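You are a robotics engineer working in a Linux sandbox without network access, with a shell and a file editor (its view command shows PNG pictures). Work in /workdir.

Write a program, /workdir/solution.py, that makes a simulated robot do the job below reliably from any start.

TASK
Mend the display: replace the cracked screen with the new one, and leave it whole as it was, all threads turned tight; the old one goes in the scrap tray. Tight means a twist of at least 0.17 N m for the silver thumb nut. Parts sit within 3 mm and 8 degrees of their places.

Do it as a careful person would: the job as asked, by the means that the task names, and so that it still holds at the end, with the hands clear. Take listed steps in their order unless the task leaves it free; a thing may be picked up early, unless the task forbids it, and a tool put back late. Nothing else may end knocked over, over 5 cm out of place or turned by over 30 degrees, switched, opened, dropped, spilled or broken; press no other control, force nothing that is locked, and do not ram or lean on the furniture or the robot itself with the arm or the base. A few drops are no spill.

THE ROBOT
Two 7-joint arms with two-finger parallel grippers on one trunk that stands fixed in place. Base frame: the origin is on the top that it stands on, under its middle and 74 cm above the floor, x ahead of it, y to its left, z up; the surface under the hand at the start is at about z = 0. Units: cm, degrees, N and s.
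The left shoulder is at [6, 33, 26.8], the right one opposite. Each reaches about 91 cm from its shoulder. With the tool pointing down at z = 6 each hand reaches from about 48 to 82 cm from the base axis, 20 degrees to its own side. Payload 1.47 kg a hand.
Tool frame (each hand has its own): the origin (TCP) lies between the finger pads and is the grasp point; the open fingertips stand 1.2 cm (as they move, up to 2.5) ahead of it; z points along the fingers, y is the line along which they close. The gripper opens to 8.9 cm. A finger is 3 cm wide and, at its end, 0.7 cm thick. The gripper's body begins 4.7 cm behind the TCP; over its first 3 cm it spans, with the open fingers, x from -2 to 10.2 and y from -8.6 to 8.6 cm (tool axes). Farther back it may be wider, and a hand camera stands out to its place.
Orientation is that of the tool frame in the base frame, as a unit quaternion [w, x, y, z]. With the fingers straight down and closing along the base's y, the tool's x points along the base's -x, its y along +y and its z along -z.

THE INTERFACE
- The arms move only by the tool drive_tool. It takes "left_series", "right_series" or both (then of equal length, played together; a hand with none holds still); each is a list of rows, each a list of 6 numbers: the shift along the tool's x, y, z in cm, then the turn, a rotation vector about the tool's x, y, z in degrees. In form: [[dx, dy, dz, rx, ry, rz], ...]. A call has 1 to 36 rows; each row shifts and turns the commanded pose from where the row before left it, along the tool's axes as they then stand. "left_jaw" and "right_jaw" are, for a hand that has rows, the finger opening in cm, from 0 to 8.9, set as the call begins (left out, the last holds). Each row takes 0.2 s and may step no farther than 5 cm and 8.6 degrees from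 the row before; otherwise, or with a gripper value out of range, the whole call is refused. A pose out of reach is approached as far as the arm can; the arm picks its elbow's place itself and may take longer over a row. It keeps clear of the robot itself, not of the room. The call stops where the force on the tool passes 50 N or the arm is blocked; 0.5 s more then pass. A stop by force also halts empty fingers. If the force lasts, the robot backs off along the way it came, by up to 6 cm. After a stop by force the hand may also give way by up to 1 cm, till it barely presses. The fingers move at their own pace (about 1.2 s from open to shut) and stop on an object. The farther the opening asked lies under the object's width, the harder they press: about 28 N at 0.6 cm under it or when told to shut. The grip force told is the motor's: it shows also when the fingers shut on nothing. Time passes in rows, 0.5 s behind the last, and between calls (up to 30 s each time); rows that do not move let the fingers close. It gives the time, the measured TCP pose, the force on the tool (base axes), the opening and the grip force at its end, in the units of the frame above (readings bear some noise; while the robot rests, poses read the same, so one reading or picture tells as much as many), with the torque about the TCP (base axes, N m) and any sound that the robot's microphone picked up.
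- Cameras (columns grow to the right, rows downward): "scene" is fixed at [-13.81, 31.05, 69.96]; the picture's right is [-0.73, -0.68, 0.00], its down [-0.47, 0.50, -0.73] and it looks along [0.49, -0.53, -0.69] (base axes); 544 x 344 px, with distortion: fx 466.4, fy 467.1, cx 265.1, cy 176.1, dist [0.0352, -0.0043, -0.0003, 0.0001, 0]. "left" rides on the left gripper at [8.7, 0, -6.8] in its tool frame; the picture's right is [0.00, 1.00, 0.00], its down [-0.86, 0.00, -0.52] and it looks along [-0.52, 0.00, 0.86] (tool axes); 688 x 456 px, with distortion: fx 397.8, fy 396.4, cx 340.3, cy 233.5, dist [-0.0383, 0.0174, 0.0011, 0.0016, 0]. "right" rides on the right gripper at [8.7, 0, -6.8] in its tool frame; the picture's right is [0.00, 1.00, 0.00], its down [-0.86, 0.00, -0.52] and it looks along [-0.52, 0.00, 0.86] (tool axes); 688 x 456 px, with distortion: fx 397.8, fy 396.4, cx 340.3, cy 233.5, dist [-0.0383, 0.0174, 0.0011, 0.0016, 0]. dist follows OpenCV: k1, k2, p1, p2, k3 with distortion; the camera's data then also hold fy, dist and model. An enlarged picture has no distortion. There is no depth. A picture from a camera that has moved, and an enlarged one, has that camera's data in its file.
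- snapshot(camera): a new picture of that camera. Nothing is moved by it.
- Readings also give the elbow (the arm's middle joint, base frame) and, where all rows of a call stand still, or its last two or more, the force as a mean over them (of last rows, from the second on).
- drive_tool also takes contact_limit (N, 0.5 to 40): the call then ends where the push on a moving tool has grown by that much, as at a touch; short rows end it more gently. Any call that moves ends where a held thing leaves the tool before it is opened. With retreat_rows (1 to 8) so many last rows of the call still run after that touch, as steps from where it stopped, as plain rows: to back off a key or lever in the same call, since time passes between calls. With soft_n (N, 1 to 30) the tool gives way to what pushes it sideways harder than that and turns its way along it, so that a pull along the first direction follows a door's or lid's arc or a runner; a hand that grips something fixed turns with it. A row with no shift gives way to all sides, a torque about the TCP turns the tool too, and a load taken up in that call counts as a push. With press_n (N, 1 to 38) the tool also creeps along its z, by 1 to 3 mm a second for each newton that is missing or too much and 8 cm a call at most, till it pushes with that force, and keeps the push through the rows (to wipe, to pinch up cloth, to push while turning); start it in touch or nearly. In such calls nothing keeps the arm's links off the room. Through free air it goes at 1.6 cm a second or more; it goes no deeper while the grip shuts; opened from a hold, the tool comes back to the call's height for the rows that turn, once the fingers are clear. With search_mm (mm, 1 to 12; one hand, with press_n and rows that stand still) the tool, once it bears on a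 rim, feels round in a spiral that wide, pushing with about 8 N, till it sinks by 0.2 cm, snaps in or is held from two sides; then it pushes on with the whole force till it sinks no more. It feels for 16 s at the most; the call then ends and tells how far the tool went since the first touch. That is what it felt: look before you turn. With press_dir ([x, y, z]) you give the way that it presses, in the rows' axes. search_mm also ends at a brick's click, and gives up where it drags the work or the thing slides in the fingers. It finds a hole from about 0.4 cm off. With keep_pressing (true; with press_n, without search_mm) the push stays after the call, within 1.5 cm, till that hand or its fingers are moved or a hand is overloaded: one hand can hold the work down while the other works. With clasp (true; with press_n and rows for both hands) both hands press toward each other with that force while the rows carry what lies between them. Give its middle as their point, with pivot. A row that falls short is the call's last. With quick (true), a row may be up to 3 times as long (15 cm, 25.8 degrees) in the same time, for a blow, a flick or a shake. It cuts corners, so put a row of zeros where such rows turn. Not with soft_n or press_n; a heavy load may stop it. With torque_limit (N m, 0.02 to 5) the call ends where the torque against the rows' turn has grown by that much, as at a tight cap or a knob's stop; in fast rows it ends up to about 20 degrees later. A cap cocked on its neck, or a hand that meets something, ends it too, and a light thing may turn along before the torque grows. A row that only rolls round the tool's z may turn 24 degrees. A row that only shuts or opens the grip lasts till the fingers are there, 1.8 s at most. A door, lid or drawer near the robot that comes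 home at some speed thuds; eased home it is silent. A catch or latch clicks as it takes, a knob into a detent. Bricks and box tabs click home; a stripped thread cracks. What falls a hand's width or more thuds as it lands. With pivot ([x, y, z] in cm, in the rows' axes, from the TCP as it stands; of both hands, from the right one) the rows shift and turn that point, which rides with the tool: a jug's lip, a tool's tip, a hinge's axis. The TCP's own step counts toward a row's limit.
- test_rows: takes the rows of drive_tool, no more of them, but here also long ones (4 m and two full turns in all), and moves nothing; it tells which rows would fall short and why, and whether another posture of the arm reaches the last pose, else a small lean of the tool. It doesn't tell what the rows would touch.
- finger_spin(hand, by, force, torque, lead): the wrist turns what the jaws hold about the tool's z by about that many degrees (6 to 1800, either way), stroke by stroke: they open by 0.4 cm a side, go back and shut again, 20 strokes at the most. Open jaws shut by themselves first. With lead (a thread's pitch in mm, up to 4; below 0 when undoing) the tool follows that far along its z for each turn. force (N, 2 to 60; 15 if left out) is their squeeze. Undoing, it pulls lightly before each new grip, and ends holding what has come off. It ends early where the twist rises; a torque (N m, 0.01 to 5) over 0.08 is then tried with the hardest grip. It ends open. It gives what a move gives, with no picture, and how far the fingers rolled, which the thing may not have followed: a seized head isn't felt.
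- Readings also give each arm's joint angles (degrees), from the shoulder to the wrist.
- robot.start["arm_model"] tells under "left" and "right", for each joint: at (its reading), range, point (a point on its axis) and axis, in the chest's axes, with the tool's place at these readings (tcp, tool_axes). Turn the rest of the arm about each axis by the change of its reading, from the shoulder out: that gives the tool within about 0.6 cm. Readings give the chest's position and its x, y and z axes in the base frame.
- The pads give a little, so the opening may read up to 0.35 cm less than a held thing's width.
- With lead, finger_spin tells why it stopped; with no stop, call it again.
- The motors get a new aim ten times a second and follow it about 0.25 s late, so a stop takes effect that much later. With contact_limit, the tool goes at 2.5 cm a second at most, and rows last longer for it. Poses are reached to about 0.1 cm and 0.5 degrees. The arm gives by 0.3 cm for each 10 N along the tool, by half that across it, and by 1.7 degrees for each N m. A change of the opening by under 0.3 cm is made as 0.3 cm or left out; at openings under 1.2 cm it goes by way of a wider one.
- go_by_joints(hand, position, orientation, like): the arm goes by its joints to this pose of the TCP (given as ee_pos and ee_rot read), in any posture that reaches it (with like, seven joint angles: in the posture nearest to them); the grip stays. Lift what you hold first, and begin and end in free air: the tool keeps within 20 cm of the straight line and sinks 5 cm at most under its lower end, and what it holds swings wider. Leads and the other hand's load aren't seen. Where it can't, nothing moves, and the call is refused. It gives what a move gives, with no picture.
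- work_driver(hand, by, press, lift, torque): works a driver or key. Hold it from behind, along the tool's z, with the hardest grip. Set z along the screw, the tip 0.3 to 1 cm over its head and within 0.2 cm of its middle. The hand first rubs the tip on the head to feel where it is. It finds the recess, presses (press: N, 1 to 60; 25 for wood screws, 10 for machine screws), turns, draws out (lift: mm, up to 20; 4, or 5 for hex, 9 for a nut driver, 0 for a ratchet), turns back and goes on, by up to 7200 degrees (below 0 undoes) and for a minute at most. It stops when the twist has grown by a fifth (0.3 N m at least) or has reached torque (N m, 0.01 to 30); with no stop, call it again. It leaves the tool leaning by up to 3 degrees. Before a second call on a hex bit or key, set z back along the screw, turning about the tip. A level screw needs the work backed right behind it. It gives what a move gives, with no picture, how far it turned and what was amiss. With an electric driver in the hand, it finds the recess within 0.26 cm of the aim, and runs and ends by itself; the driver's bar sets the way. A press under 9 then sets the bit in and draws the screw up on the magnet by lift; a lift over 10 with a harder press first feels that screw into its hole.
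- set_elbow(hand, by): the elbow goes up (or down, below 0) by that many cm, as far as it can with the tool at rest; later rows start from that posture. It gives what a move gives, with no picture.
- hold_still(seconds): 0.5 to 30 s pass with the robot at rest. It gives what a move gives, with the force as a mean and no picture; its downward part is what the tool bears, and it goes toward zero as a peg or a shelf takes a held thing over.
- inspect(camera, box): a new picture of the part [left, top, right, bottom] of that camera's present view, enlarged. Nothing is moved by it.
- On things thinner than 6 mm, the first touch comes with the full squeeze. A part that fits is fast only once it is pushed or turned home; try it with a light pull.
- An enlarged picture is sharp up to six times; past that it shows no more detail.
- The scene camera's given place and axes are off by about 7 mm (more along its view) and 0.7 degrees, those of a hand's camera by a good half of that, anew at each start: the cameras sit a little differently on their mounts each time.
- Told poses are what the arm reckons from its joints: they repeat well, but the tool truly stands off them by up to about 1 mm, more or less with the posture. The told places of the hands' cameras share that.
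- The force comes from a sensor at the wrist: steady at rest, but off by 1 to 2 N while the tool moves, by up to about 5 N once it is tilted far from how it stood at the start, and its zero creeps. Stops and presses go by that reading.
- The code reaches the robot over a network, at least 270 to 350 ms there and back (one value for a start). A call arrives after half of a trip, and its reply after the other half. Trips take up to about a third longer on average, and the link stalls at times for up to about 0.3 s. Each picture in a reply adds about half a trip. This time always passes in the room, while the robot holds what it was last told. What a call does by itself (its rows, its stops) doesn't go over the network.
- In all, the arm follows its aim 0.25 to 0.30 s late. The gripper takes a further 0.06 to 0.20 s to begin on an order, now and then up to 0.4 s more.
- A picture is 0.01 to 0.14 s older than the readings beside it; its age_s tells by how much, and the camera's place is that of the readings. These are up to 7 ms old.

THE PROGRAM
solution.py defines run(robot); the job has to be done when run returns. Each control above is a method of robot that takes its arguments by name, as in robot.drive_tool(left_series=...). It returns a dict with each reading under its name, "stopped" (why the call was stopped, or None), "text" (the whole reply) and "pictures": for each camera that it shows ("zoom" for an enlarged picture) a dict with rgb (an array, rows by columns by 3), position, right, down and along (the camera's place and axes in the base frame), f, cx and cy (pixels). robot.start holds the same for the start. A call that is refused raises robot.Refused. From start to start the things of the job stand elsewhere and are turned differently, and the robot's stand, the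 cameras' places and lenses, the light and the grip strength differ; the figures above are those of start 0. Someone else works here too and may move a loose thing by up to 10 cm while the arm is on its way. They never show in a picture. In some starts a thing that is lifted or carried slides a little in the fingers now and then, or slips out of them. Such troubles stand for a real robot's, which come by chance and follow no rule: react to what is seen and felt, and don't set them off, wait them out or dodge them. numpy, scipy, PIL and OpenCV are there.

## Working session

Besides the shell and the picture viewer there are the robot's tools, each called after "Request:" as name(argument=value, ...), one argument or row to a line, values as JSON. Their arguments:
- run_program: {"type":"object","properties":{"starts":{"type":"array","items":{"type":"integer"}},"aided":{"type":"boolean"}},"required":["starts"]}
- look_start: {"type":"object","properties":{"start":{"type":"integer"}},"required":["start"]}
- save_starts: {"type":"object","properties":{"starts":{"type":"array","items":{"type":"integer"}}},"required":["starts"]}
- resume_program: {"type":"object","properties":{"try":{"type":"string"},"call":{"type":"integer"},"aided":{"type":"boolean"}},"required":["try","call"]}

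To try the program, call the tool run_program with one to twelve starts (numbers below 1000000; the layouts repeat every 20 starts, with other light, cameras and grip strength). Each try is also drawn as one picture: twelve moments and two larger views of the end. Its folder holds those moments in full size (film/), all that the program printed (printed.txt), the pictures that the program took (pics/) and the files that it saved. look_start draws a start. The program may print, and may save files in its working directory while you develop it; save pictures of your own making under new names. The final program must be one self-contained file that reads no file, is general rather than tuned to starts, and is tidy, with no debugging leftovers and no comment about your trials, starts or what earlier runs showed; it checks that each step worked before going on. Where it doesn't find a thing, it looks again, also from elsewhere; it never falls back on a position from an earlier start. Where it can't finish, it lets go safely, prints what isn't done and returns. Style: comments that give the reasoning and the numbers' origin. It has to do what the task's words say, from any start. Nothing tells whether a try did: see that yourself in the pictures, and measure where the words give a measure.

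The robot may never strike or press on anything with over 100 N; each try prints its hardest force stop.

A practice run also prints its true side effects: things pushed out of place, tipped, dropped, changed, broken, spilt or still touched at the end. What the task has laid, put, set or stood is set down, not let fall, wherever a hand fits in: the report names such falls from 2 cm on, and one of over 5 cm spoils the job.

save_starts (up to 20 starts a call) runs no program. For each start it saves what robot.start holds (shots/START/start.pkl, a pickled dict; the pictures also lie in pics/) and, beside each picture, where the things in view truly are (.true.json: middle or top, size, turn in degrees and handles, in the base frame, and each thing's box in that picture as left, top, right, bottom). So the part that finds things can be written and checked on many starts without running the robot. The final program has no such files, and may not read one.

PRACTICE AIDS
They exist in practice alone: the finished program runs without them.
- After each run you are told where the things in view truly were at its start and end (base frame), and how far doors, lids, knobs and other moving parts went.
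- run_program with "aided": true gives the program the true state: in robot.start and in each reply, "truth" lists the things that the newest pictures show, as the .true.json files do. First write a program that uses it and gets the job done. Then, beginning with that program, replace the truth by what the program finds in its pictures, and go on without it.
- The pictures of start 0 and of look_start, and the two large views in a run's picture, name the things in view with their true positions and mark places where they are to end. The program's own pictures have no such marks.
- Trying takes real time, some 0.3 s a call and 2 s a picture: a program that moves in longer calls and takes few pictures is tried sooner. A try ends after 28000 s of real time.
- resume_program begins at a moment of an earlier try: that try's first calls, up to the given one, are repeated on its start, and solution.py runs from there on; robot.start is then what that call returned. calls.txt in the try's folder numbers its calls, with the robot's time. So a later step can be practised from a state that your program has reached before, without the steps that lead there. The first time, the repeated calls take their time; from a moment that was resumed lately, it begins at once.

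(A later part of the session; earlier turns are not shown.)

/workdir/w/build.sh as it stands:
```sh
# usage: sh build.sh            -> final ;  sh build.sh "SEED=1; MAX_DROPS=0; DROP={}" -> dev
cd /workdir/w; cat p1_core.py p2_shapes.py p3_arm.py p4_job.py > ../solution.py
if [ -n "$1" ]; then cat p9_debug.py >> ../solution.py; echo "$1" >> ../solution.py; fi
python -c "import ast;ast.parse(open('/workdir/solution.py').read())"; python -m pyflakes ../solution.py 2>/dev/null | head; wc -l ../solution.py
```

```bash
cd /workdir/w; sed -n 1,400p p4_job.py
```

```text
# ---------------------------------------------------------------- the bench

HOVER = 12.0        # TCP height for looking and for empty travel: the tips clear the nuts by 4 cm
CLEARANCE = 1.3     # under a carried thing; a longer slide in the fingers would end in a drop anyway
SLACK = 0.35        # between each open finger and what it is about to take
NUT_OPEN = 3.4      # lets the fingers swing round a nut's corners
SQUEEZE = 1.05      # closing by this much under a thing's width gives the full grip
LEANS = (-30, -20, -10, 0, 15, 30, 45, 60)    # beyond these the hand's body would meet the table
RAIL_TOP, TRAY_FLOOR = 1.2, 0.4
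PITCH, TURNS = 0.1, 6    # the studs' thread, and how often a nut turns between its start and its seat
TIGHT = 0.27             # N m; 0.17 is asked, the reading wavers by 0.02 and the thread bears 0.4


class Part:
    """A loose thing: where it was last seen, and its height in the finished display."""

    def __init__(self, name, shape, pose, seat, stud=0.0):
        self.name, self.shape, self.pose = name, shape, pose
        self.seat = [stud, 0, seat]
        self.length, self.width, self.height = shape.size
        self.is_nut = shape is NUT
        self.rim = 1.0 if self.is_nut else self.height    # how tall the sides are that the fingers hold
        self.in_hand = None     # its place and axes in the tool's frame while it is held
        self.just_sought = False

    def hull(self):
        """The points on which it may rest."""
        if not self.is_nut:
            return underside(self, step=0.7)
        turn = np.radians(np.arange(0, 360, 30))
        return np.array([(radius * np.cos(a), radius * np.sin(a), z)
                         for radius, z in ((0.7, 0), (1.16, 0.5), (1.16, 1.5)) for a in turn])

    def held_pose(self, place, axes):
        return pose_of(place + axes @ self.in_hand[0], axes @ self.in_hand[1])

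    def note_grip(self, arm, pose):
        """Keeps where it sits in the hand. The jaws centre and square it across themselves."""
        place, axes = arm.measured()
        turn = axes.T @ frame(pose)
        side = np.array([0, 1 if self.is_nut or turn[1, 1] > 0 else -1, 0])
        up = turn[:, 2] * [1, 0, 1] / np.hypot(turn[0, 2], turn[2, 2])
        self.in_hand = (axes.T @ (pose[:3] - place)) * [1, 0, 1], np.c_[np.cross(side, up), side, up]

    def is_held(self, arm):
        return self.in_hand is not None and arm.opening() > self.width - 0.35

    def check_held(self, arm):
        if not self.is_held(arm):
            raise Trouble("it is no longer in the fingers")

    def held_turned(self):
        return bool(self.in_hand[1][1, 1] < 0)

    def tool_for(self, pose):
        """The tool's place and axes that bring it, as it is held, to this pose."""
        axes = frame(pose) @ self.in_hand[1].T
        return pose[:3] - axes @ self.in_hand[0], axes


class Relief:
    """The heights of what is known to stand on the table, on a 1 mm grid of 2 m by 2 m."""

    def __init__(self):
        self.grid = np.zeros((2000, 2000), np.float32)

    @staticmethod
    def cells(points):
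        return np.clip(np.int32(np.round(np.asarray(points)[..., :2] * 10 + 1000)), 0, 1999)

    def add(self, pose, xs, ys, top):
        """A box in the pose's axes, with its top at that height in them."""
        points = to_base(pose, [(x, y, top) for x in np.arange(xs[0], xs[1] + 0.03, 0.06)
                                for y in np.arange(ys[0], ys[1] + 0.03, 0.06)])
        np.maximum.at(self.grid, tuple(self.cells(points).T), points[:, 2])

    def add_part(self, part, pose):
        x, y = part.length / 2, part.width / 2
        if part.shape is not BEZEL:
            return self.add(pose, (-x, x), (-y, y), part.height)
        for side in (-1, 1):
            self.add(pose, sorted((3.2 * side, x * side)), (-y, y), part.height)
            self.add(pose, (-x, x), sorted((2.3 * side, y * side)), part.height)

    def under(self, points):
        cells = self.cells(points)
        return self.grid[cells[..., 0], cells[..., 1]]

    def gap(self, points):
        """How far the lowest of these points is above what lies under it."""
        return (points[..., 2] - self.under(points)).min(-1)


def lattice(xs, ys, z, step=0.3):
    """Points that cover a rectangle, edges included."""
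    along = [np.linspace(low, high, int(np.ceil((high - low) / step)) + 1) for low, high in (xs, ys)]
    return np.stack(np.meshgrid(*along, [z]), -1).reshape(-1, 3)


def underside(part, margin=0.0, step=0.3):
    x, y = part.length / 2 + margin, part.width / 2 + margin
    return lattice((-x, x), (-y, y), 0, step)


def hand_points(width):
    """Points on a hand about a thing of this width, open or shut, in the tool's frame.
    A finger is 0.7 thick at its end and nearly twice that a little higher up."""
    finger = np.vstack([lattice((-1.5, 1.5), (width / 2 + 0.15, width / 2 + SLACK + thickness), fingertip(width) - up, 0.2)
                        for up, thickness in ((0, 0.75), (0.8, 1.3))])
    body = [lattice((back, 10.2), (-8.6, 8.6), z, 1.0) for back, z in ((-2, -4.7), (-5, -10))]
    wrist = lattice((-12.5, 12.5), (-6, 6), -24.7, 2.0)    # it is 5 cm thick and cranked by 7.6 cm
    return np.vstack([finger, finger * [1, -1, 1], *body, wrist])


def slant(axis):
    """Degrees between an axis and the vertical."""
    return np.degrees(np.arccos(np.clip(axis[2], -1, 1)))


def landing_cost(nut, place, axes, lean):
    """How badly a fallen nut, gripped with the tool at this pose, would land when set down with that lean:
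    by the slant that it is left with, and by how far it falls if a finger meets the table first."""
    turn = down(0, lean) @ axes.T
    lowest = ((to_base(nut.pose, nut.hull()) - place) @ turn[2]).min()
    finger = min(down(0, lean)[2] @ [x, 0, fingertip(nut.width)] for x in (-1.5, 1.5))
    return max(slant(turn @ frame(nut.pose)[:, 2]), 10) / 10 + 3 * max(lowest - finger, 0)


# ---------------------------------------------------------------- the job

class Job:
    def __init__(self, robot):
        self.left, self.right = Arm(robot, "left", swivel=0), Arm(robot, "right", swivel=20)
        self.parts, self.attempt = [], 0
        self.undone = ["take off the nuts, the bezel and the window", "put the cracked screen in the scrap tray",
                       "fit the new screen, the window and the bezel", "put on the nuts and tighten them"]

    def do(self):
        self.survey()
        for part in (*self.nuts, self.bezel, self.window):
            self.persist(self.lay, self.left, part, self.parking[part])
        self.undone.pop(0)
        self.scrap()
        self.undone.pop(0)
        for part in (self.new, self.window, self.bezel):
            self.persist(self.fit, self.left, part)
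        self.undone.pop(0)
        for nut in self.nuts:
            self.persist(self.screw_on, self.left, nut)
        for nut in self.nuts:
            self.persist(self.tighten, self.left, nut)
        self.inspect()
        self.undone.pop(0)

    def persist(self, step, arm, part, *more):
        """Tries a step until it works. After a trouble it frees the hand and seeks the part anew."""
        for self.attempt in range(12):
            try:
                if self.attempt:
                    self.let_go(arm, part)
                    self.seek(arm, part)
                return step(arm, part, *more)
            except Trouble as trouble:
                print(f"{part.name}: {trouble}; trying again")
        raise GiveUp(f"no attempt with the {part.name} worked")

    # ------------------------------------------------------------ getting to know the bench

    def park_right(self):
        """Folds the right arm up high, where it leaves the whole bench to the left one."""
        self.right.rise(16)
        self.right.swing([0, -22, 0, 78, 0, 100, self.right.read("joint angles")[6]])

    def survey(self):
        arm = self.left
        self.park_right()
        # The leaflet stands 26.5 high, so the hand turns round above that.
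        arm.rise(35)
        arm.move([30, arm.place[1], 35], down(90))
        views, found = [], {}
        for place in ([38, -14, 33], [38, 0, 35], [36, -26, 31], [48, -10, 36]):
            arm.hover(place, down(180))
            views.append(arm.look())
            arm.lens.learn_table(views[0])
            middle = flat(place[0] - 10, place[1], 0, 90)
            self.display, match = locate(views[-1:], CLOSED, middle, [25, 18, 0, 90, 0, 0])
            if match >= CLOSED.sure - 0.2:    # the camera's mount is not yet known
                break
        else:
            raise GiveUp("the display was not found")
        self.lookout = arm.place, arm.axes
        self.display = self.calibrate(arm, CLOSED, self.display)
        self.jig = self.display
        self.overview = views[-1]
        self.rack = self.find_fixture(RACK, "rack", flat(*self.display[:2], 0, 0), [20, 28, 0, 90, 0, 0])
        self.tray = self.find_fixture(TRAY, "scrap tray", flat(*self.display[:2], 0, 180), [20, 28, 0, 90, 0, 0])

        def stacked(name, shape, seat, stud=0.0):
            return Part(name, shape, shifted(self.display, [stud, 0, seat]), seat, stud)

        self.nuts = [stacked("first nut", NUT, 4.2, -STUD_X), stacked("second nut", NUT, 4.2, STUD_X)]
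        self.bezel, self.window = stacked("bezel", BEZEL, 3.4), stacked("window", WINDOW, 3.0)
        self.old = stacked("cracked screen", SCREEN, 2.2)
        on_rack = shifted(self.rack, [0, 0, RAIL_TOP, 90])
        self.new = Part("new screen", SCREEN, on_rack, 2.2)
        self.parts = [*self.nuts, self.bezel, self.window, self.old, self.new]
        self.new.pose, match = locate([self.overview], SCREEN, on_rack, [2, 9, 0, 180, 0, 0])
        self.new.pose = self.new.pose if match >= SCREEN.sure else on_rack
        arm.hover([*self.new.pose[:2], HOVER], down(self.display[3]))
        if not self.recognise(arm, self.new):
            self.seek(arm, self.new)
        self.plan_places()

    def calibrate(self, arm, shape, pose):
        """Learns the error of the camera's mount, and with it the thing's true pose, from views
        at several heights and headings: only the right mount makes them all agree."""
        marks = np.array([[x, 0, shape.size[2]] for x in (-STUD_X, STUD_X)])
        for _ in range(3):
            views, seen = [], []
            for height, yaw in ((16, 180), (13, 135), (13, 60), (19, 90), (11, 90)):
                try:
                    arm.hover([*pose[:2], height], down(yaw))
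                except Trouble:
                    continue
                view = arm.look()
                found, match = locate([view], shape, pose, [2, 2, 1.2, 5, 0, 0])
                if match >= shape.sure:
                    views.append(view)
                    seen.append(view.project(to_base(found, marks)))
            if len(views) < 3:
                continue

            def miss(x):
                points = to_base(shifted(pose, [x[6], x[7], 0, x[8]]), marks)
                # The mount is off by about 0.4 cm and 0.4 degrees.
                return np.r_[np.ravel([view.project(points, x[:6]) for view in views]) - np.ravel(seen), x[:6] / 0.4]

            x = least_squares(miss, np.zeros(9), loss="soft_l1").x
            arm.lens.error = x[:6]
            pose, share = refine(views, shape, shifted(pose, [x[6], x[7], 0, x[8]]), [0.5, 0.5, 0, 2, 0, 0], arm.lens)
            if share >= 0.7:
                return pose
        raise GiveUp(f"the views of the {arm.hand} camera do not agree")

    def find_fixture(self, shape, name, guess, spread):
        """Finds the rack or the tray in the overview, or failing that from either side of it."""
        view = self.overview
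        for aside in (12, -12, None):
            pose, match = locate([view], shape, guess, spread)
            if match >= shape.sure:
                return pose
            if aside:
                self.left.hover(self.lookout[0] + [0, aside, 0], self.lookout[1])
                view = self.left.look()
        raise GiveUp(f"the {name} was not found")

    def relief(self, without=None, studs=True):
        relief = Relief()
        relief.add(self.jig, (-8.15, 8.15), (-4.45, 4.45), 0.6)
        relief.add(self.jig, (-7.2, 7.2), (-3.6, 3.6), 1.4)
        relief.add(self.display, (-6.6, 6.6), (-3, 3), 2.2)
        for x in (-STUD_X, STUD_X) * studs:
            relief.add(self.display, (x - 0.3, x + 0.3), (-0.3, 0.3), STUD_TOP)
        relief.add(self.rack, (-10, 10), (-5, 5), 0.3)
        relief.add(self.tray, (-9.5, 9.5), (-6, 6), TRAY_FLOOR)
        for side in (-1, 1):
            relief.add(self.rack, (-10, 10), sorted((3.2 * side, 4 * side)), RAIL_TOP)
            relief.add(self.tray, (-9.5, 9.5), sorted((5.5 * side, 6 * side)), 2.2)
            relief.add(self.tray, sorted((9 * side, 9.5 * side)), (-6, 6), 2.2)
        for part in self.parts:
            if part is not without:
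                relief.add_part(part, part.pose)
        return relief

    def plan_places(self):
        """Chooses where each part waits and how the cracked screen gets to the tray."""
        # The rack has room for three plates with 1.9 cm for an open finger between them.
        first = to_own(self.rack, self.new.pose[:3])[0]
        slots = {part: first + step * (-1 if first > 0 else 1)
                 for part, step in ((self.new, 0), (self.window, 7.4), (self.bezel, 15.1))}
        self.parking = {part: shifted(self.rack, [x, 0, RAIL_TOP, 90]) for part, x in slots.items() if abs(x) < 9.2}
        # Inside the tray's walls, screen and open fingers have 2 cm to spare along it and 1 cm across.
        spots = [shifted(self.tray, [x, y, TRAY_FLOOR]) for y in (0, -0.9, 0.9) for x in (0, -1.8, 1.8)]
        spots = [(arm, spot) for arm in (self.left, self.right) for spot in spots if self.in_reach(arm, spot)]
        if not spots:
            raise GiveUp("neither arm reaches the tray")
        self.scrap_arm, self.scrap_spot = spots[0]
        relief = self.relief()
        # Other places lie beside the display, on the side away from the robot and off the plates' way.
        if self.scrap_arm is self.right:
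            self.parking[self.old] = self.bare_spot(self.old, relief, [-6.5, -9.5], self.left, self.right)
        for part in (self.window, self.bezel, *self.nuts):
            if part not in self.parking:
                self.parking[part] = self.bare_spot(part, relief, [part.seat[0], -8], self.left)

    @staticmethod
    def in_reach(arm, pose):
        return all(arm.reaches(np.array([*pose[:2], z]), down(pose[3])) for z in (3, HOVER))

    def bare_spot(self, part, relief, wish, *arms):
        """Takes the pose nearest to wish (along and across the display) where the overview shows
        bare table for the part and for the fingers beside it."""
        room = lattice((-part.length / 2 - 1, part.length / 2 + 1), (-part.width / 2 - 1.8, part.width / 2 + 1.8), 0)
        table = self.overview.maps(3)[View.BINS + TABLE]
        for offset in sorted(lattice((-12, 12), (-12, 12), 0, 0.5), key=np.linalg.norm):
            pose = shifted(self.display, offset + [*wish, 0])
            points = to_base(pose, room)
            if (not relief.under(points).any() and View.sample(table, self.overview.project(points)).min() > 0.5
                    and all(self.in_reach(arm, pose) for arm in arms)):
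                relief.add_part(part, pose)
                return pose
        raise GiveUp(f"there is no room to put the {part.name} down")

    # ------------------------------------------------------------ finding parts

    def on_studs(self, part):
        off = to_own(self.display, part.pose[:3]) - part.seat
        square = part.is_nut or abs(wrap(part.pose[3] - self.display[3], 180)) < 3
        return np.hypot(off[0], off[1]) < 0.45 and square and tilt(part.pose) == 0

    def recognise(self, arm, part):
        """Looks whether a level part is still about where it was, and notes its exact pose."""
        play = 0.3 if self.on_studs(part) else 1.0
        pose, match = locate([arm.look()], part.shape, part.pose, [play, play, 0, 0 if part.is_nut else 7 * play, 0, 0])
        if match >= part.shape.sure:
            part.pose = pose
        return match >= part.shape.sure

    def check_unmoved(self, arm, part):
        """A leaning part, or one that was just seen from several sides, gains nothing from one more picture."""
        if tilt(part.pose) == 0 and not self.recognise(arm, part) and not part.just_sought:
            raise Trouble("it is not where it was")

    def confirm(self, arm, part, goal):
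        """Sees that a part lies at goal: from above or, where that leaves a doubt, from several sides."""
        part.pose = flat(*part.pose[:2], goal[2], part.pose[3])
        if not self.recognise(arm, part):
            self.seek(arm, part)
        if apart(part.pose, goal) > 1.5 or abs(part.pose[2] - goal[2]) > 0.25 or tilt(part.pose) > 0:
            raise Trouble("it does not lie where it was put")

    def settler(self, part):
        """For search: lets poses of the part sink onto the bench, and tells which would stay so,
        being borne on every side of the middle. A stud may bear a plate or go through it."""
        bench, with_studs, hull = self.relief(part, studs=False), self.relief(part), np.float32(part.hull())
        twins = [other.pose for other in self.parts if other is not part and other.shape is part.shape]

        def settle(poses):
            heights, stay = [], []
            for batch in np.array_split(poses, len(poses) // 1000 + 1):
                lean, turn = (np.float32(frame(batch * keep).swapaxes(1, 2)) for keep in ([0] * 4 + [1, 1], [1] * 4 + [0, 0]))
                leaning = hull @ lean
                points = leaning @ turn + np.float32(batch[:, None, :3] * [1, 1, 0])
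                heights.append(-bench.gap(points))
                borne = points[..., 2] + heights[-1][:, None] - with_studs.under(points) < 0.6
                off = leaning - leaning.mean(1, keepdims=True)
                stay.append(np.all([(borne & (side * off[..., k] > -0.3)).any(1) for k in (0, 1) for side in (-1, 1)], 0))
            alone = [np.hypot(*(poses[:, :2] - twin[:2]).T) > 1.5 for twin in twins]
            return np.concatenate(heights), np.all([np.concatenate(stay), *alone], 0)

        return settle

    def whereabouts(self, part, wide):
        """Where a lost part may be, as (guess, spread, settle) for search: level and up to 12 cm off,
        leaning on something near where it fell, or hanging on the studs."""
        last, settle = flat(*part.pose[:4]), self.settler(part)
        hanging = (STUD_TOP - part.seat[2]) / 2
        on_studs = shifted(self.display, np.add(part.seat, [0, 0, hanging]))
        if part.is_nut:
            return [(last, [12, 12, 0, 0, 0, 0], settle), (on_studs, [0.3, 0.3, hanging, 0, 0, 0], None),
                    (last + [0, 0, 0, 0, 0, 90], [12 if wide else 7] * 2 + [0, 180, 0, 90], settle)]
        any_yaw = 180 if part.shape is SCREEN else 90
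        on_studs[3] = last[3] - wrap(last[3] - self.display[3], 180)
        return [(last, [12, 12, 0, any_yaw, 0, 0], settle), (on_studs, [2, 2, hanging + 0.2, 20, 8, 12], None),
                (last, [10, 10, 0, any_yaw, 35, 60] if wide else [6, 6, 0, 35, 35, 60], settle)]

    def look_round(self, arm, point, height):
        """Views from three sides. Ahead of the display the hand keeps its back to the robot, for the leaflet's sake."""
        ahead = arm is self.left and point[0] > self.display[0] + 6
        return arm.look_round(point, height, (90, 35, -20) if ahead else (90, 145, 200))

    def seek(self, arm, part):
        """Finds a part that has been moved or has fallen, however it lies: first from high up, then from close by.
        A match that is only just sure stands unless a wider search finds a better one."""
        shape = TUMBLED_NUT if part.is_nut else part.shape
        close = [0.6, 0.6, 0.6, 40, 25, 25] if part.is_nut else [0.6, 0.6, 0.6, 5, 5, 10]
        results = [(part.pose, 0.0)]
        for height, wide in ((18, False), (24, True), (15, True)):
            views = self.look_round(arm, part.pose, height)
            found = [locate(views, shape, *place) for place in self.whereabouts(part, wide)] if views else []
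            for pose, match in sorted(found, key=lambda result: -result[1])[:2]:
                views = self.look_round(arm, pose, HOVER) if match >= shape.sure - 0.15 else []
                # From afar it is hard to tell on which side of a nut's head its hub is.
                guesses = [pose, np.r_[to_base(pose, [0, 0, 2]), pose[3:] + [0, 0, 180]]][:1 + part.is_nut]
                results += [locate(views, shape, guess, close) for guess in guesses if views]
                pose, match = max(results, key=lambda result: result[1])
                if match >= shape.sure + 0.12:
                    break
```

```bash
cd /workdir/w; sed -n 400,760p p4_job.py
```

```text
                    break
            pose, match = max(results, key=lambda result: result[1])
            if match >= shape.sure + 0.12 * (not wide):
                part.pose, part.just_sought = self.levelled(part, pose), True
                return
        raise GiveUp(f"the {part.name} was not found")

    def levelled(self, part, pose):
        """A pose that is level within the camera's error is taken as level, and as resting on what is under it."""
        off = to_own(self.display, pose[:3]) - part.seat
        if part is self.window and np.hypot(*off[:2]) < 0.6 and off[2] < 0.35 and tilt(pose) < 8:
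            # In its seat the screen's edges blur the window's, so the error is far greater there.
            return shifted(self.display, [*part.seat, 180 * (abs(wrap(pose[3] - self.display[3])) > 90)])
        if tilt(pose) > (12 if part.is_nut else 2):
            return pose
        pose = flat(*pose[:3], self.display[3] if part.is_nut else pose[3])
        floor = self.settler(part)(pose[None])[0][0]
        pose[2] = floor if abs(pose[2] - floor) < 0.2 else pose[2]
        return pose

    def find_studs(self, arm, opening=7.0):
        """Measures the studs anew: the case has 1 mm of play in its jig and a hole has as little."""
        arm.hover([*self.display[:2], HOVER], down(self.display[3]), opening)
        for _ in range(2):
            pose, match = locate([arm.look()], STUDS, self.display, [0.25, 0.25, 0, 2, 0, 0])
            if match >= STUDS.sure:
                self.display = pose
                return

    # ------------------------------------------------------------ taking, carrying and setting down

    def overhang(self, points):
        """How far the hand reaches toward the leaflet, which stands behind the work and leans away from it."""
        return max(0.0, (points[:, 0] - 0.6 * points[:, 2]).max() - self.display[0] - 14)

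    def attitudes(self, part):
        """The tool axes with which a part can be gripped."""
        if not part.is_nut:
            return [frame(part.pose) @ down(turn) for turn in (0, 180)]
        if tilt(part.pose) == 0:
            return [down(self.display[3] + turn) for turn in range(-120, 180, 15)]
        # The fingers must close across a fallen nut's axis.
        axis = frame(part.pose)[:, 2]
        toward = np.degrees(np.arctan2(axis[1], axis[0]))
        yaws = range(-30, 270, 30) if slant(axis) > 168 else (toward, toward + 180)
        return [down(yaw, lean) for yaw in yaws for lean in LEANS[:-1]]

    def plan_grip(self, arm, part, goal):
        """The best grip (place, axes) that leaves the hand 1 mm clear of all around, there and at goal,
        or None. A deep grip outlasts a slide in the fingers, and one at the middle hangs level."""
        relief, hand = self.relief(without=part), hand_points(part.width)
        middle = to_base(part.pose, [0, 0, part.height - part.rim / 2])
        stations = (0, -0.4, 0.4, -0.9, 0.9) if part.is_nut else (0, -1.5, 1.5, -3, 3, -4.5, 4.5)
        overlaps = np.arange(1.35, 0.34, -0.1) if part.is_nut else np.arange(part.rim + 0.65, 0.24, -0.05)
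        chance = np.random.default_rng(self.attempt)    # so that a grip that has failed is not tried for ever
        options = []
        for axes, along in itertools.product(self.attitudes(part), stations):
            for overlap in overlaps:
                place = middle + axes @ [along, 0, overlap - part.rim / 2 - fingertip(part.width)]
                points = place + hand @ axes.T
                if (all(relief.gap(points - back * axes[:, 2]) > 0.09 for back in (0, 1, 2, 4))
                        and (part.is_nut or relief.gap(to_base(goal, to_own(part.pose, points))) > 0.14)):
                    cost = 0.15 * abs(along) - overlap + abs(heading(axes) - self.display[3]) / 200 + self.overhang(points)
                    if part.is_nut and tilt(part.pose) > 0:
                        cost += min(landing_cost(part, place, axes, lean) for lean in LEANS)
                    options.append((cost + 0.15 * max(self.attempt - 2, 0) * chance.random(), place, axes))
        return arm.cheapest(options)

    def take(self, arm, part, goal):
        """Grips a part so that it can be set down at goal. One that lies badly is first put right."""
        opening, loose = part.width + 2 * SLACK, not self.on_studs(part)
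        if part.is_nut and not loose:
            return self.unscrew(arm, part)
        if not loose:
            # The studs show more sharply than a plate on them does.
            self.find_studs(arm, opening)
            part.pose = flat(*self.display[:2], part.pose[2], part.pose[3] - wrap(part.pose[3] - self.display[3], 180))
        grip = self.plan_grip(arm, part, goal)
        if grip is None:
            self.push(arm, part)
            raise Trouble("there was no room for the fingers")
        place, axes = to_own(part.pose, grip[0]), frame(part.pose).T @ grip[1]

        def approach(back):
            return to_base(part.pose, place - back * axes[:, 2]), frame(part.pose) @ axes

        if loose:
            arm.hover([*approach(5)[0][:2], HOVER], down(heading(grip[1])), opening)
            self.check_unmoved(arm, part)
        arm.follow(line((arm.place, arm.axes), approach(5), 3) + line(approach(5), approach(2), 1.5))
        if loose:
            self.check_unmoved(arm, part)
            arm.move(*approach(2))
        part.just_sought = False
        if arm.move(*approach(0), step=0.5, contact_limit=6):
            raise Trouble("the fingers met something")
        arm.grip(part.width - SQUEEZE)
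        if abs(arm.opening() - part.width) > 0.25:
            raise Trouble("the fingers did not close on it")
        part.note_grip(arm, part.pose)
        if part.is_nut and tilt(part.pose) > 0:
            self.stand_up(arm, part)
            raise Trouble("it had fallen over")

    def stand_up(self, arm, nut):
        """Sets a fallen nut down with the hand leaning so as to leave it as upright as can be. From under
        38 degrees it falls onto its hub; one that was upside down comes to lie on its side first."""
        costs = {lean: landing_cost(nut, *arm.measured(), lean) for lean in LEANS}
        head, spot = nut.in_hand[0] + nut.in_hand[1][:, 2], self.parking[nut]
        nut.in_hand = head + [0, 0, 1.3], FLIP    # it travels like a ball under the upright hand
        self.carry(arm, nut, spot)
        relief, hand = self.relief(without=nut), hand_points(nut.width)
        options = []
        for yaw, lean in itertools.product(range(0, 241, 20), LEANS):
            axes = down(yaw, lean)
            place = spot[:3] + 2.2 * UP - axes @ head
            points = place + hand @ axes.T
            if relief.gap(points) > 0.2 and relief.gap(points[points[:, 2] > 3]) > 1.5:
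                options.append((costs[lean] + self.overhang(points) + abs(yaw - 110) / 500, place, axes))
        place, axes = arm.cheapest(options) or (arm.place, arm.axes)
        arm.rise(place[2] + 3)
        arm.move(place + 3 * UP, axes)
        arm.move(place, step=1.0)
        arm.move(place - 2 * UP, step=0.15, contact_limit=2.5)
        self.release(arm, nut)

    def push(self, arm, part):
        raise GiveUp("PUSH")

    def carry(self, arm, part, goal):
        """Lifts the part and brings it over goal, no higher than the way needs: should it slip,
        it falls the least. It passes the studs lengthwise, so that it would not roll off them."""
        relief, below = self.relief(without=part), underside(part, margin=1.0)
        start = part.held_pose(arm.place, arm.axes)
        lift = CLEARANCE
        if tilt(start) > 2:
            # A leaning part goes straight up, off any stud, before it is turned level.
            arm.move(arm.place + max(0.5 - relief.gap(to_base(start, below)), CLEARANCE) * UP, step=0.5)
            start, lift = part.held_pose(arm.place, arm.axes), 0
        stops = [start, goal]
        for here, there in ((start, goal), (goal, start)):
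            along = to_own(self.display, there[:3])[0]
            if not part.is_nut and apart(here, self.display) < 1 and abs(along) > 13:
                stops.insert(1, flat(*shifted(self.display, [13 * np.sign(along)])[:3], here[3]))
        tools = [part.tool_for(flat(*stop[:2], 0, stop[3])) for stop in stops]
        way = tools[:1] + [pose for a, b in zip(tools, tools[1:]) for pose in line(a, b, 2.0)]
        need = np.array([relief.under(to_base(part.held_pose(*pose), below)).max() + CLEARANCE for pose in way])
        need[0] = max(need[0], start[2] + lift)
        # Each height holds for a row before and after it, since rows cut corners; slopes are 1.5 cm a row.
        rows_off = np.abs(np.arange(len(way))[:, None] - np.arange(len(way)))
        heights = (need - 1.5 * np.maximum(rows_off - 1, 0)).max(1)
        way = [(place + height * UP, axes) for (place, axes), height in zip(way, heights)]
        arm.move(*way[0], step=0.5)
        arm.follow(way[1:])
        part.check_held(arm)

    def lower(self, arm, part, goal, step):
        """Lowers the part until it touches, and gives how far above goal the hand has stayed.
        That is more than nothing if the part has caught, or has slid down in the fingers."""
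        height = part.tool_for(goal)[0][2]
        arm.move([*arm.place[:2], height - 0.4], step=step, contact_limit=2.5)
        part.check_held(arm)
        return arm.place[2] - height

    def set_down(self, arm, part, goal):
        # Either way round will do, so the hand ends with the goal's own heading.
        goal = shifted(goal, [0, 0, 0, 180 * part.held_turned()])
        self.carry(arm, part, goal)
        self.lower(arm, part, goal, 0.12)
        self.release(arm, part)

    def release(self, arm, part):
        if part.in_hand is not None:
            part.pose, part.in_hand = part.held_pose(*arm.measured()), None
        arm.grip(max(arm.opening(), part.width + 2 * SLACK))
        if slant(-arm.axes[:, 2]) > 3:
            arm.move(arm.place - 4 * arm.axes[:, 2])
        arm.rise(HOVER)

    def let_go(self, arm, part):
        """Frees the hand after a trouble. A part that is still held goes to its waiting place or, failing that, the table."""
        if not part.is_held(arm):
            return self.release(arm, part)
        spot = self.parking.get(part)
        if spot is None or apart(arm.place, spot) < 2:
            spot = self.bare_spot(part, self.relief(without=part), [0, -10], arm)
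        self.set_down(arm, part, spot)

    def lay(self, arm, part, goal):
        """Moves a part to a resting place and sees that it lies there."""
        self.take(arm, part, goal)
        self.set_down(arm, part, goal)
        self.confirm(arm, part, goal)

    def scrap(self):
        """Takes the cracked screen to the tray, by way of the right hand where the left can't reach."""
        self.left.hover([*self.display[:2], HOVER], down(self.display[3]))
        view = self.left.look()
        ways = [locate([view], SCREEN, shifted(self.display, [*self.old.seat, turn]), [0.3, 0.3, 0, 2, 0, 0])
                for turn in (0, 180)]
        self.slot_turned = ways[1][1] > ways[0][1]
        self.old.pose = ways[int(self.slot_turned)][0]
        if self.scrap_arm is self.left:
            return self.persist(self.lay, self.left, self.old, self.scrap_spot)
        self.persist(self.lay, self.left, self.old, self.parking[self.old])
        self.left.hover([30, 15, 35], down(90))
        place = np.array([*self.old.pose[:2], 28])
        self.right.swing(self.right.joints_for(place, down(90)), place, down(90))
        self.right.lens.learn_table(self.right.look())
        self.old.pose = self.calibrate(self.right, SCREEN, self.old.pose)
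        self.persist(self.lay, self.right, self.old, self.scrap_spot)
        self.park_right()

    # ------------------------------------------------------------ studs and nuts

    def over_studs(self, arm, part, seat):
        """Fetches a part and lowers it over the studs to the height seat, feeling for the holes if it catches."""
        self.find_studs(arm)
        self.take(arm, part, shifted(self.display, [part.seat[0], 0, seat]))
        # The new screen's slot has to meet the plug as the cracked one's did; the rest fits either way round.
        turned = self.slot_turned if part is self.new else part.held_turned()
        goal = shifted(self.display, [part.seat[0], 0, seat, 180 * turned])
        self.carry(arm, part, goal)
        # A nut that misses its stud stays only 0.26 higher; a plate that misses stays 1.7 or more higher.
        step, leeway = (0.06, 0.12) if part.is_nut else (0.15, 0.25)
        if self.lower(arm, part, goal, step) < leeway:
            return goal
        for _ in range(2):
            arm.drive([STILL] * 3, press_n=4, search_mm=3)
            sank = "it sank" in (arm.ended or "")
            if self.lower(arm, part, goal, step) < (CLEARANCE if sank or not part.is_nut else leeway):
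                return goal
        raise Trouble("it does not go over the studs")

    def fit(self, arm, part):
        goal = self.over_studs(arm, part, part.seat[2])
        self.release(arm, part)
        if part is self.window:
            # Its outline falls on the screen's, so the touch at the seat's height tells more than a picture.
            part.pose = goal
        else:
            self.confirm(arm, part, goal)
        if not self.on_studs(part):
            raise Trouble("it does not lie in its seat")

    def find_nut(self, arm, nut):
        arm.hover([*nut.pose[:2], HOVER], down(self.display[3]), NUT_OPEN)
        self.check_unmoved(arm, nut)
        nut.just_sought = False

    def begin_strokes(self, arm, nut, way):
        """Puts the open fingers round a nut on its stud, rolled back for the longest stroke that way.
        A stroke is a multiple of 30 degrees, so that each new grip meets two of the twelve flats."""
        arm.move([*nut.pose[:2], nut.pose[2] + 0.35 + fingertip(nut.width)], jaw=NUT_OPEN)
        back, on = arm.free_roll()
        arm.spin(back if way > 0 else on)
        return (on - back) // 30 * 30

    def unscrew(self, arm, nut):
        """Turns a nut off its thread and ends holding it."""
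        self.find_nut(arm, nut)
        stroke = self.begin_strokes(arm, nut, -1)
        empty, above = arm.weight(), arm.place[2] - nut.pose[2]
        top = nut.seat[2] + PITCH * TURNS
        for _ in range(int((TURNS + 3) * 360 / stroke)):
            start, height = nut.pose[2], nut.pose[2] + PITCH * stroke / 360
            nut.pose[2] = min(height, top)
            if height < top + 0.02:
                arm.spin(-stroke, start - height, nut.width - SQUEEZE)
            else:
                # The thread lets go when the nut is pulled as it turns. One that still holds lifts
                # an end of the display, which adds 1.6 N or more to the nut's own 0.3 N.
                arm.spin(30 - stroke, start - height, nut.width - SQUEEZE)
                arm.move(arm.place + 0.25 * UP)
                arm.spin(-30)
                if arm.weight() - empty < 1.0:
                    arm.move(arm.place + 0.5 * UP)
                    if arm.weight() - empty < 1.0:
                        break
                arm.move([*arm.place[:2], top + above])
            arm.spin(stroke, arm.place[2] - nut.pose[2] - above, NUT_OPEN)
        else:
            raise Trouble("it does not come off")
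        nut.pose[2] = height + 0.75
        nut.note_grip(arm, nut.pose)
        arm.spin(heading(arm.axes) - self.display[3])

    def screw_on(self, arm, nut):
        """Sets a nut on its stud and runs it down until it meets the bezel."""
        self.over_studs(arm, nut, nut.seat[2] + PITCH * TURNS)
        nut.pose, nut.in_hand = shifted(self.display, [nut.seat[0], 0, nut.seat[2] + PITCH * TURNS]), None
        arm.grip(NUT_OPEN)
        stroke = self.begin_strokes(arm, nut, 1)
        height, sink = arm.place[2], PITCH * stroke / 360
        lowest = height - PITCH * TURNS
        for _ in range(int((TURNS + 3) * 360 / stroke)):
            if arm.spin(stroke, sink, nut.width - SQUEEZE, torque_limit=0.12):
                break
            height = max(height - sink, lowest)
            arm.spin(-stroke, arm.place[2] - height, NUT_OPEN)
        arm.grip(NUT_OPEN)
        arm.spin(heading(arm.axes) - self.display[3])
        arm.rise(HOVER)
        pose, match = locate([arm.look()], NUT, shifted(self.display, nut.seat), [0.3, 0.3, 0.8, 0, 0, 0])
        if match < NUT.sure or pose[2] > nut.seat[2] + 0.3:
            raise Trouble("it has not run down its thread")
        nut.pose = shifted(self.display, nut.seat)

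    def tighten(self, arm, nut):
        """Turns a seated nut on in small steps, each of about 0.02 N m, until the wrist feels it tight."""
        self.find_nut(arm, nut)
        for _ in range(3):
            arm.move([*nut.pose[:2], nut.pose[2] + 0.35 + fingertip(nut.width)], down(135))
            idle = arm.read("wrist_torque")[2]
            arm.grip(0)
            for _ in range(26):
                arm.spin(3)
                if arm.read("wrist_torque")[2] - idle >= TIGHT:
                    return self.release(arm, nut)
            arm.grip(NUT_OPEN)
        raise Trouble("it does not get tight")

    def inspect(self):
        """Withdraws the hand and sees the display whole and the cracked screen in the tray."""
        self.left.hover(*self.lookout, jaw=8.9)
        view = self.left.look()
        for shape, pose, name in ((CLOSED, self.display, "display"), (SCREEN, self.old.pose, self.old.name)):
            if locate([view], shape, pose, [0.5, 0.5, 0, 3, 0, 0])[1] < shape.sure:
                print(f"The {name} does not look as it should in the last picture.")

    def abandon(self):
        """Sets down what is still held, right where it is, and lifts the hands clear."""
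        for arm in (self.left, self.right):
            if arm.place[2] <= HOVER + 1:
                if arm.read("gripper_force") > 5 and any(part.in_hand is not None for part in self.parts):
                    arm.move([*arm.place[:2], 1.5], step=0.15, contact_limit=2.5)
                arm.grip(min(arm.opening() + 2 * SLACK, 8.9))
                arm.rise(HOVER)


def run(robot):
    job = Job(robot)
    try:
        job.do()
        print("The display is mended.")
    except (GiveUp, Trouble, robot.Refused) as reason:
        print(f"Stopped: {reason}. Not done: {'; '.join(job.undone)}.")
        with contextlib.suppress(Trouble, robot.Refused):
            job.abandon()
```

```bash
cd /workdir/w; cat p9_debug.py; cat resume.py; cat dev2.py; cat ev.sh; cat st.py; cat t12.py t13.py; cat mont.py
```

```text
# ======== development hook
import json, time, pickle, sys, traceback
np.set_printoptions(precision=2, suppress=True, linewidth=200)
LOG = []; CALLS = [0]; NOW = [0.0]; TRUTH = [None]; JOB = [None]
_look, _locate, _run = Arm.look, locate, run
NAMES = {id(v): k for k, v in globals().items() if isinstance(v, Shape)}
def look(self):
    v = _look(self); p, a = self.measured(); v.number = len(LOG)
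    LOG.append(dict(tag=sys._getframe(1).f_code.co_name + '<' + sys._getframe(2).f_code.co_name, hand=self.hand, t=NOW[0], p=p.tolist(), q=self.read('ee_rot').tolist(), w=self.opening(), truth=TRUTH[0], found=[], error=self.lens.error.tolist(), call=CALLS[0]))
    return v
Arm.look = look
def locate(views, shape, guess, spread, *a, **k):
    t = time.time(); pose, q = _locate(views, shape, guess, spread, *a, **k); t = time.time() - t
    n = getattr(views[-1], 'number', -1); name = NAMES.get(id(shape), '?')
    print('    #%d %s %s %s q%.2f%s%s' % (n, sys._getframe(1).f_code.co_name, name, pose, q, ' LOW' * int(q < shape.sure), ' %.0fs' % t if t > 2 else ''))
    if n >= 0: LOG[n]['found'].append((name, pose.tolist(), float(q)))
    return pose, q
def _trace(cls, name, show=lambda self, r: ''):
    f = getattr(cls, name)
    def g(self, *a, **k):
        r = f(self, *a, **k); print('  t%.0f c%d %s %s %s' % (NOW[0], CALLS[0], name, ' '.join(x.name for x in a if isinstance(x, Part)), show(self, r))); return r
    setattr(cls, name, g)
for _n in ('lay', 'fit', 'screw_on', 'unscrew', 'survey', 'stand_up', 'push'): _trace(Job, _n)
_trace(Job, 'tighten', lambda s, r: ' '.join('%.0f' % (100 * x) for x in TQ[-16:]))
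_trace(Job, 'lower', lambda s, r: '%.2f' % r); _trace(Job, 'calibrate', lambda s, r: '%s %s %s' % (r, s.left.lens.error, s.right.lens.error))
_trace(Job, 'plan_places', lambda s, r: '%s %s %s' % (s.scrap_arm.hand, s.scrap_spot[:4], [to_own(s.display, p[:3]) for p in s.parking.values()]))
_ng = Part.note_grip
def ng(s, arm, pose):
    _ng(s, arm, pose); print('  t%.0f c%d grip %s %s h%.0f l%.0f F%s w%.2f' % (NOW[0], CALLS[0], s.name, s.in_hand[0], heading(arm.axes), np.degrees(np.arcsin(arm.axes[2, 0])), arm.read('wrist_force'), arm.opening()))
Part.note_grip = ng
def true_of(part):
    key = {'first nut': 'nut', 'second nut': 'nut', 'new screen': 'new', 'cracked screen': 'cracked'}.get(part.name, part.name)
    c = [t for t in TRUTH[0] or [] if key in t['name'] and 'centre' in t and 'punch' not in t['name']]
    mid = to_base(part.pose, [0, 0, part.height / 2])
    c.sort(key=lambda t: apart(t['centre'], mid))
    return 'EST %s yaw %.0f tilt %.0f' % (mid, part.pose[3], tilt(part.pose)) + (' TRUE %s yaw %s tilt %s' % (c[0]['centre'], c[0]['yaw'], c[0].get('tilt')) if c else '')
_seek = Job.seek
def seek(s, arm, part):
    import copy
    STATES.append(dict(view=len(LOG), call=CALLS[0], part=part.name, hand=arm.hand, poses={p.name: p.pose.tolist() for p in s.parts}, parking={p.name: v.tolist() for p, v in getattr(s, 'parking', {}).items()}, slot_turned=bool(getattr(s, 'slot_turned', False)), **{k: getattr(s, k).tolist() for k in ('display', 'jig', 'rack', 'tray')}))
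    try: _seek(s, arm, part)
    finally: print('  t%.0f c%d SOUGHT %s %s' % (NOW[0], CALLS[0], part.name, true_of(part)))
Job.seek = seek
STATES = []
RNG = [None]; DROPS = [0]
_carry, _follow = Job.carry, Arm.follow
def carry(s, arm, part, goal):
    rng = RNG[0]
    if DROPS[0] < MAX_DROPS and rng.random() < DROP.get(part.name.split()[-1], 0):
        n = [0]; in_lift = rng.random() < 0.15
        def follow(self, poses, jaw=None, **o):
            mine = sys._getframe(1).f_code.co_name == 'carry'
            if mine or in_lift:
                k = rng.uniform(0.15, len(poses)); i = int(k); poses = [(self.place, self.axes)] + list(poses)
                end = poses[i][0] + (k - i) * (poses[i + 1][0] - poses[i][0]), poses[i][1]
                _follow(self, poses[1:i + 1] + [end]); DROPS[0] += 1
                ahead = poses[i + 1][0] - poses[i][0]
                try: _follow(self, [(end[0] + 0.7 * j * ahead * [1, 1, 0], end[1]) for j in (1, 2)], part.width + 1.2)
                except Trouble: pass
                print('  DROPPED', part.name, 'at', part.held_pose(*end)); arm.grip(part.width - SQUEEZE)
                raise Trouble('dropped on purpose')
            return _follow(self, poses, jaw, **o)
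        Arm.follow = follow
    try: _carry(s, arm, part, goal)
    finally: Arm.follow = _follow
Job.carry = carry
_weight = Arm.weight
def weight(s):
    w = _weight(s); print('      weight %.2f z%.2f F%s' % (w, s.place[2], s.read('mean force'))); return w
Arm.weight = weight
_release = Job.release
def release(s, arm, part):
    if part.in_hand is not None and (slant(-arm.axes[:, 2]) > 3 or sys._getframe(1).f_code.co_name == 'stand_up'):
        print('      release at', arm.place, 'h%.0f l%.0f' % (heading(arm.axes), np.degrees(np.arcsin(arm.axes[2, 0]))), arm.ended, arm.read('wrist_force'))
    _release(s, arm, part)
Job.release = release
TQ = []
class Spy:
    def __init__(s, r): s._r = r; s.start = r.start; s.Refused = r.Refused
    def __getattr__(s, n):
        def f(**k):
            CALLS[0] += 1
            try: r = getattr(s._r, n)(**k)
            except s.Refused as e: print('    REFUSED', n, e); raise
            NOW[0] = r.get('t', NOW[0])
            if n == 'snapshot': TRUTH[0] = r.get('truth')
            if n == 'drive_tool':
                if k.get('left_series', [[0] * 6])[0][5] == 3: TQ.append(r['left_wrist_torque'][2])
                ex = [l for l in r['text'].split('\n') if not l.startswith(('left_', 'right_', 'chest', 't:', 'right joints allow', 'left joints allow')) and 'changed by as much' not in l]
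                if ex: print('    !! t%.0f c%d' % (NOW[0], CALLS[0]), ' '.join(ex)[:230])
            return r
        return f
_init = Job.__init__
def init(self, robot): _init(self, robot); JOB[0] = self
Job.__init__ = init
def run(robot):
    t = time.time()
    RNG[0] = np.random.default_rng([SEED, int(np.asarray(robot.start['pictures']['scene']['rgb']).sum())])
    try: _run(Spy(robot))
    except Exception: traceback.print_exc(file=sys.stdout)
    j = JOB[0]
    json.dump(dict(log=LOG, states=STATES, lens={a.hand: [a.lens.error.tolist(), None if a.lens.table_tone is None else a.lens.table_tone.tolist(), float(a.lens.table_level or 0)] for a in (j.left, j.right)}), open('log2.json', 'w'))
    print('real %.0f robot %.0f' % (time.time() - t, NOW[0])); print(' ' * 3100 + '.')
# usage: python resume.py RUN state_index "python code using job, arm, part"  -> writes solution.py, prints the call to resume from
import sys, json, pickle, subprocess, numpy as np
name, i, code = sys.argv[1], int(sys.argv[2]), sys.argv[3]
j = json.load(open(f'/workdir/runs/{name}/log2.json')); st = j['states'][i]
start = pickle.load(open(f'/workdir/shots/{int(name.split("start")[1]) % 20}/start.pkl', 'rb'))
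def plain(x): return {k: plain(v) for k, v in x.items()} if isinstance(x, dict) else np.asarray(x).tolist()
keep = {k: plain(start[k]) for k in ('arm_model', 'chest axes', 'chest position')}
subprocess.run(['sh', '/workdir/w/build.sh', 'SEED=1; MAX_DROPS=0; DROP={}'])
open('/workdir/solution.py', 'a').write(f'''
ST, LENS, KEEP, CODE = {st!r}, {j['lens']!r}, {keep!r}, {code!r}
def run(robot):
    RNG[0] = np.random.default_rng(0); CALLS[0] = ST['call']
    spy = Spy(robot); spy.start = {{**KEEP, **robot.start}}
    if 'left_ee_pos' not in spy.start: spy.start = {{**KEEP, **robot.hold_still(seconds=0.5)}}
    job = Job(spy)
    for a in (job.left, job.right):
        e, t, l = LENS[a.hand]; a.lens.error = np.array(e); a.lens.table_tone = np.array(t) if t else None; a.lens.table_level = l
    for k in ('display', 'jig', 'rack', 'tray'): setattr(job, k, np.array(ST[k]))
    mk = lambda name, shape, seat, stud=0.0: Part(name, shape, np.array(ST['poses'][name]), seat, stud)
    job.nuts = [mk("first nut", NUT, 4.2, -STUD_X), mk("second nut", NUT, 4.2, STUD_X)]
    job.bezel, job.window, job.old, job.new = mk("bezel", BEZEL, 3.4), mk("window", WINDOW, 3.0), mk("cracked screen", SCREEN, 2.2), mk("new screen", SCREEN, 2.2)
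    job.parts = [*job.nuts, job.bezel, job.window, job.old, job.new]
    job.parking = {{p: np.array(ST['parking'][p.name]) for p in job.parts if p.name in ST.get('parking', {{}})}} or {{n: shifted(job.display, [n.seat[0], -8, 0]) for n in job.nuts}}
    job.slot_turned = ST.get('slot_turned', False); job.attempt = 1
    part = next(p for p in job.parts if p.name == ST['part']); arm = getattr(job, ST['hand'])
    try: exec(CODE, dict(globals(), job=job, arm=arm, part=part, robot=robot))
    except Exception: traceback.print_exc(file=sys.stdout)
    json.dump(dict(log=LOG, states=STATES, lens=LENS), open('log2.json', 'w')); print(' ' * 3100 + '.')
''')
print('resume', name, st['call'], st['part'])
import sys, time, json, glob, pickle, os
for f in ('p1_core', 'p2_shapes', 'p3_arm', 'p4_job'): exec(open(f'/workdir/w/{f}.py').read())
np.set_printoptions(precision=2, suppress=True, linewidth=200)
_d = open('/workdir/w/dev.py').read(); exec(_d[_d.index('def draw('):_d.index('import pickle')])
class Run:
    def __init__(s, name):
        s.dir = '/workdir/runs/' + name; j = json.load(open(s.dir + '/log2.json')); s.log, s.states = j['log'], j.get('states', [])
        n = int(name.split('start')[1]) % 20
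        class R: start = pickle.load(open(f'/workdir/shots/{n}/start.pkl', 'rb'))
        s.job = Job(R)
        for a in (s.job.left, s.job.right):
            e, t, l = j['lens'][a.hand]; a.lens.error = np.array(e); a.lens.table_tone = np.array(t) if t else None; a.lens.table_level = l
        s.files = sorted((f for f in glob.glob(s.dir + '/pics/*.png') if not os.path.basename(f).startswith('000')), key=lambda f: int(os.path.basename(f).split('_')[0]))
        assert len(s.files) == len(s.log), (len(s.files), len(s.log))
    def view(s, n):
        l = s.log[n]; q = l['q']; tool = Rotation.from_quat(q[1:] + q[:1]).as_matrix(); f = s.files[n]
        d = json.load(open(f[:-4] + '.json')); d['rgb'] = cv2.imread(f)[:, :, ::-1]
        return View(d, np.array(l['p']), tool, l['w'], getattr(s.job, l['hand']).lens)
    def state(s, i):
        st, j = s.states[i], s.job
        for k in ('display', 'jig', 'rack', 'tray'): setattr(j, k, np.array(st[k]))
        mk = lambda name, shape, seat, stud=0.0: Part(name, shape, np.array(st['poses'][name]), seat, stud)
        j.nuts = [mk("first nut", NUT, 4.2, -STUD_X), mk("second nut", NUT, 4.2, STUD_X)]
        j.bezel, j.window, j.old, j.new = mk("bezel", BEZEL, 3.4), mk("window", WINDOW, 3.0), mk("cracked screen", SCREEN, 2.2), mk("new screen", SCREEN, 2.2)
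        j.parts = [*j.nuts, j.bezel, j.window, j.old, j.new]
        return j, next(p for p in j.parts if p.name == st['part']), st['view']
for d in "$@"; do echo "== $d"; grep -E "DROPPED|trying again|SOUGHT|Stopped|mended|does not look|Trace|Error|REFUSED|real |stand_up|push" /workdir/runs/$d/printed.txt | sed -e 's/  */ /g' -e 's/; trying again//' | cut -c1-150; done
import json,sys
for r in sys.argv[1:]:
    print(r,[(i,s['call'],s['part']) for i,s in enumerate(json.load(open(f'/workdir/runs/{r}/log2.json'))['states'])])
exec(open('/workdir/w/dev2.py').read())
r=Run('027_start1'); n=22; v=r.view(n); l=r.log[n]; q=l['q']; tool=Rotation.from_quat(q[1:]+q[:1]).as_matrix(); w=l['w']; print(w)
ims=[]
for x in (-1.5,1.5):
    s=70; ys=np.arange(-0.5*s,5*s)/s; zs=np.arange(-0.5*s,7*s)/s
    Y,Z=np.meshgrid(ys,zs); g=np.stack([np.full_like(Y,x),w/2+Y,fingertip(w)-Z],-1)
    im=np.ascontiguousarray((255*(v.sample(v.rgb,v.project(np.array(l['p'])+g@tool.T))/255)**0.5)[:,:,::-1].clip(0,255).astype(np.uint8))
    for y in range(5):
        for z in range(7): cv2.drawMarker(im,(int((y+.5)*s),int((z+.5)*s)),(0,255,255),cv2.MARKER_CROSS,7,1)
    ims.append(im)
cv2.imwrite('a.png',np.hstack(ims))
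exec(open('/workdir/w/dev2.py').read())
ims=[]
for name,i,k in (('035_start4',0,3),('035_start8',2,3),('035_start17',1,0),('035_start17',1,2),('035_start0',1,0),('035_start0',1,1)):
    r=Run(name); n=r.states[i]['view']+k; ims.append(np.uint8(r.view(n).rgb[:,:,::-1]))
sheet(ims,3,w=520)
import sys,cv2,numpy as np,glob
# usage: mont.py out cols w files...
out,cols,w=sys.argv[1],int(sys.argv[2]),int(sys.argv[3]); fs=sys.argv[4:]
h=w*456//688
a=[]
for f in fs:
    im=cv2.resize(cv2.imread(f),(w,h),interpolation=cv2.INTER_AREA); cv2.putText(im,f.split('/')[-1][:-4],(4,14),0,.45,(0,255,255),1); a.append(im)
while len(a)%cols: a.append(a[0]*0)
cv2.imwrite(out,np.vstack([np.hstack(a[i:i+cols]) for i in range(0,len(a),cols)]))
```

```bash
cd /workdir/w; sed -i 's/arm.weight() - empty < 1.0/arm.weight() - empty < 1.15/g' p4_job.py; grep -n "empty < " p4_job.py; sh build.sh
```

```text
675:                if arm.weight() - empty < 1.15:
677:                    if arm.weight() - empty < 1.15:
1421 ../solution.py
```

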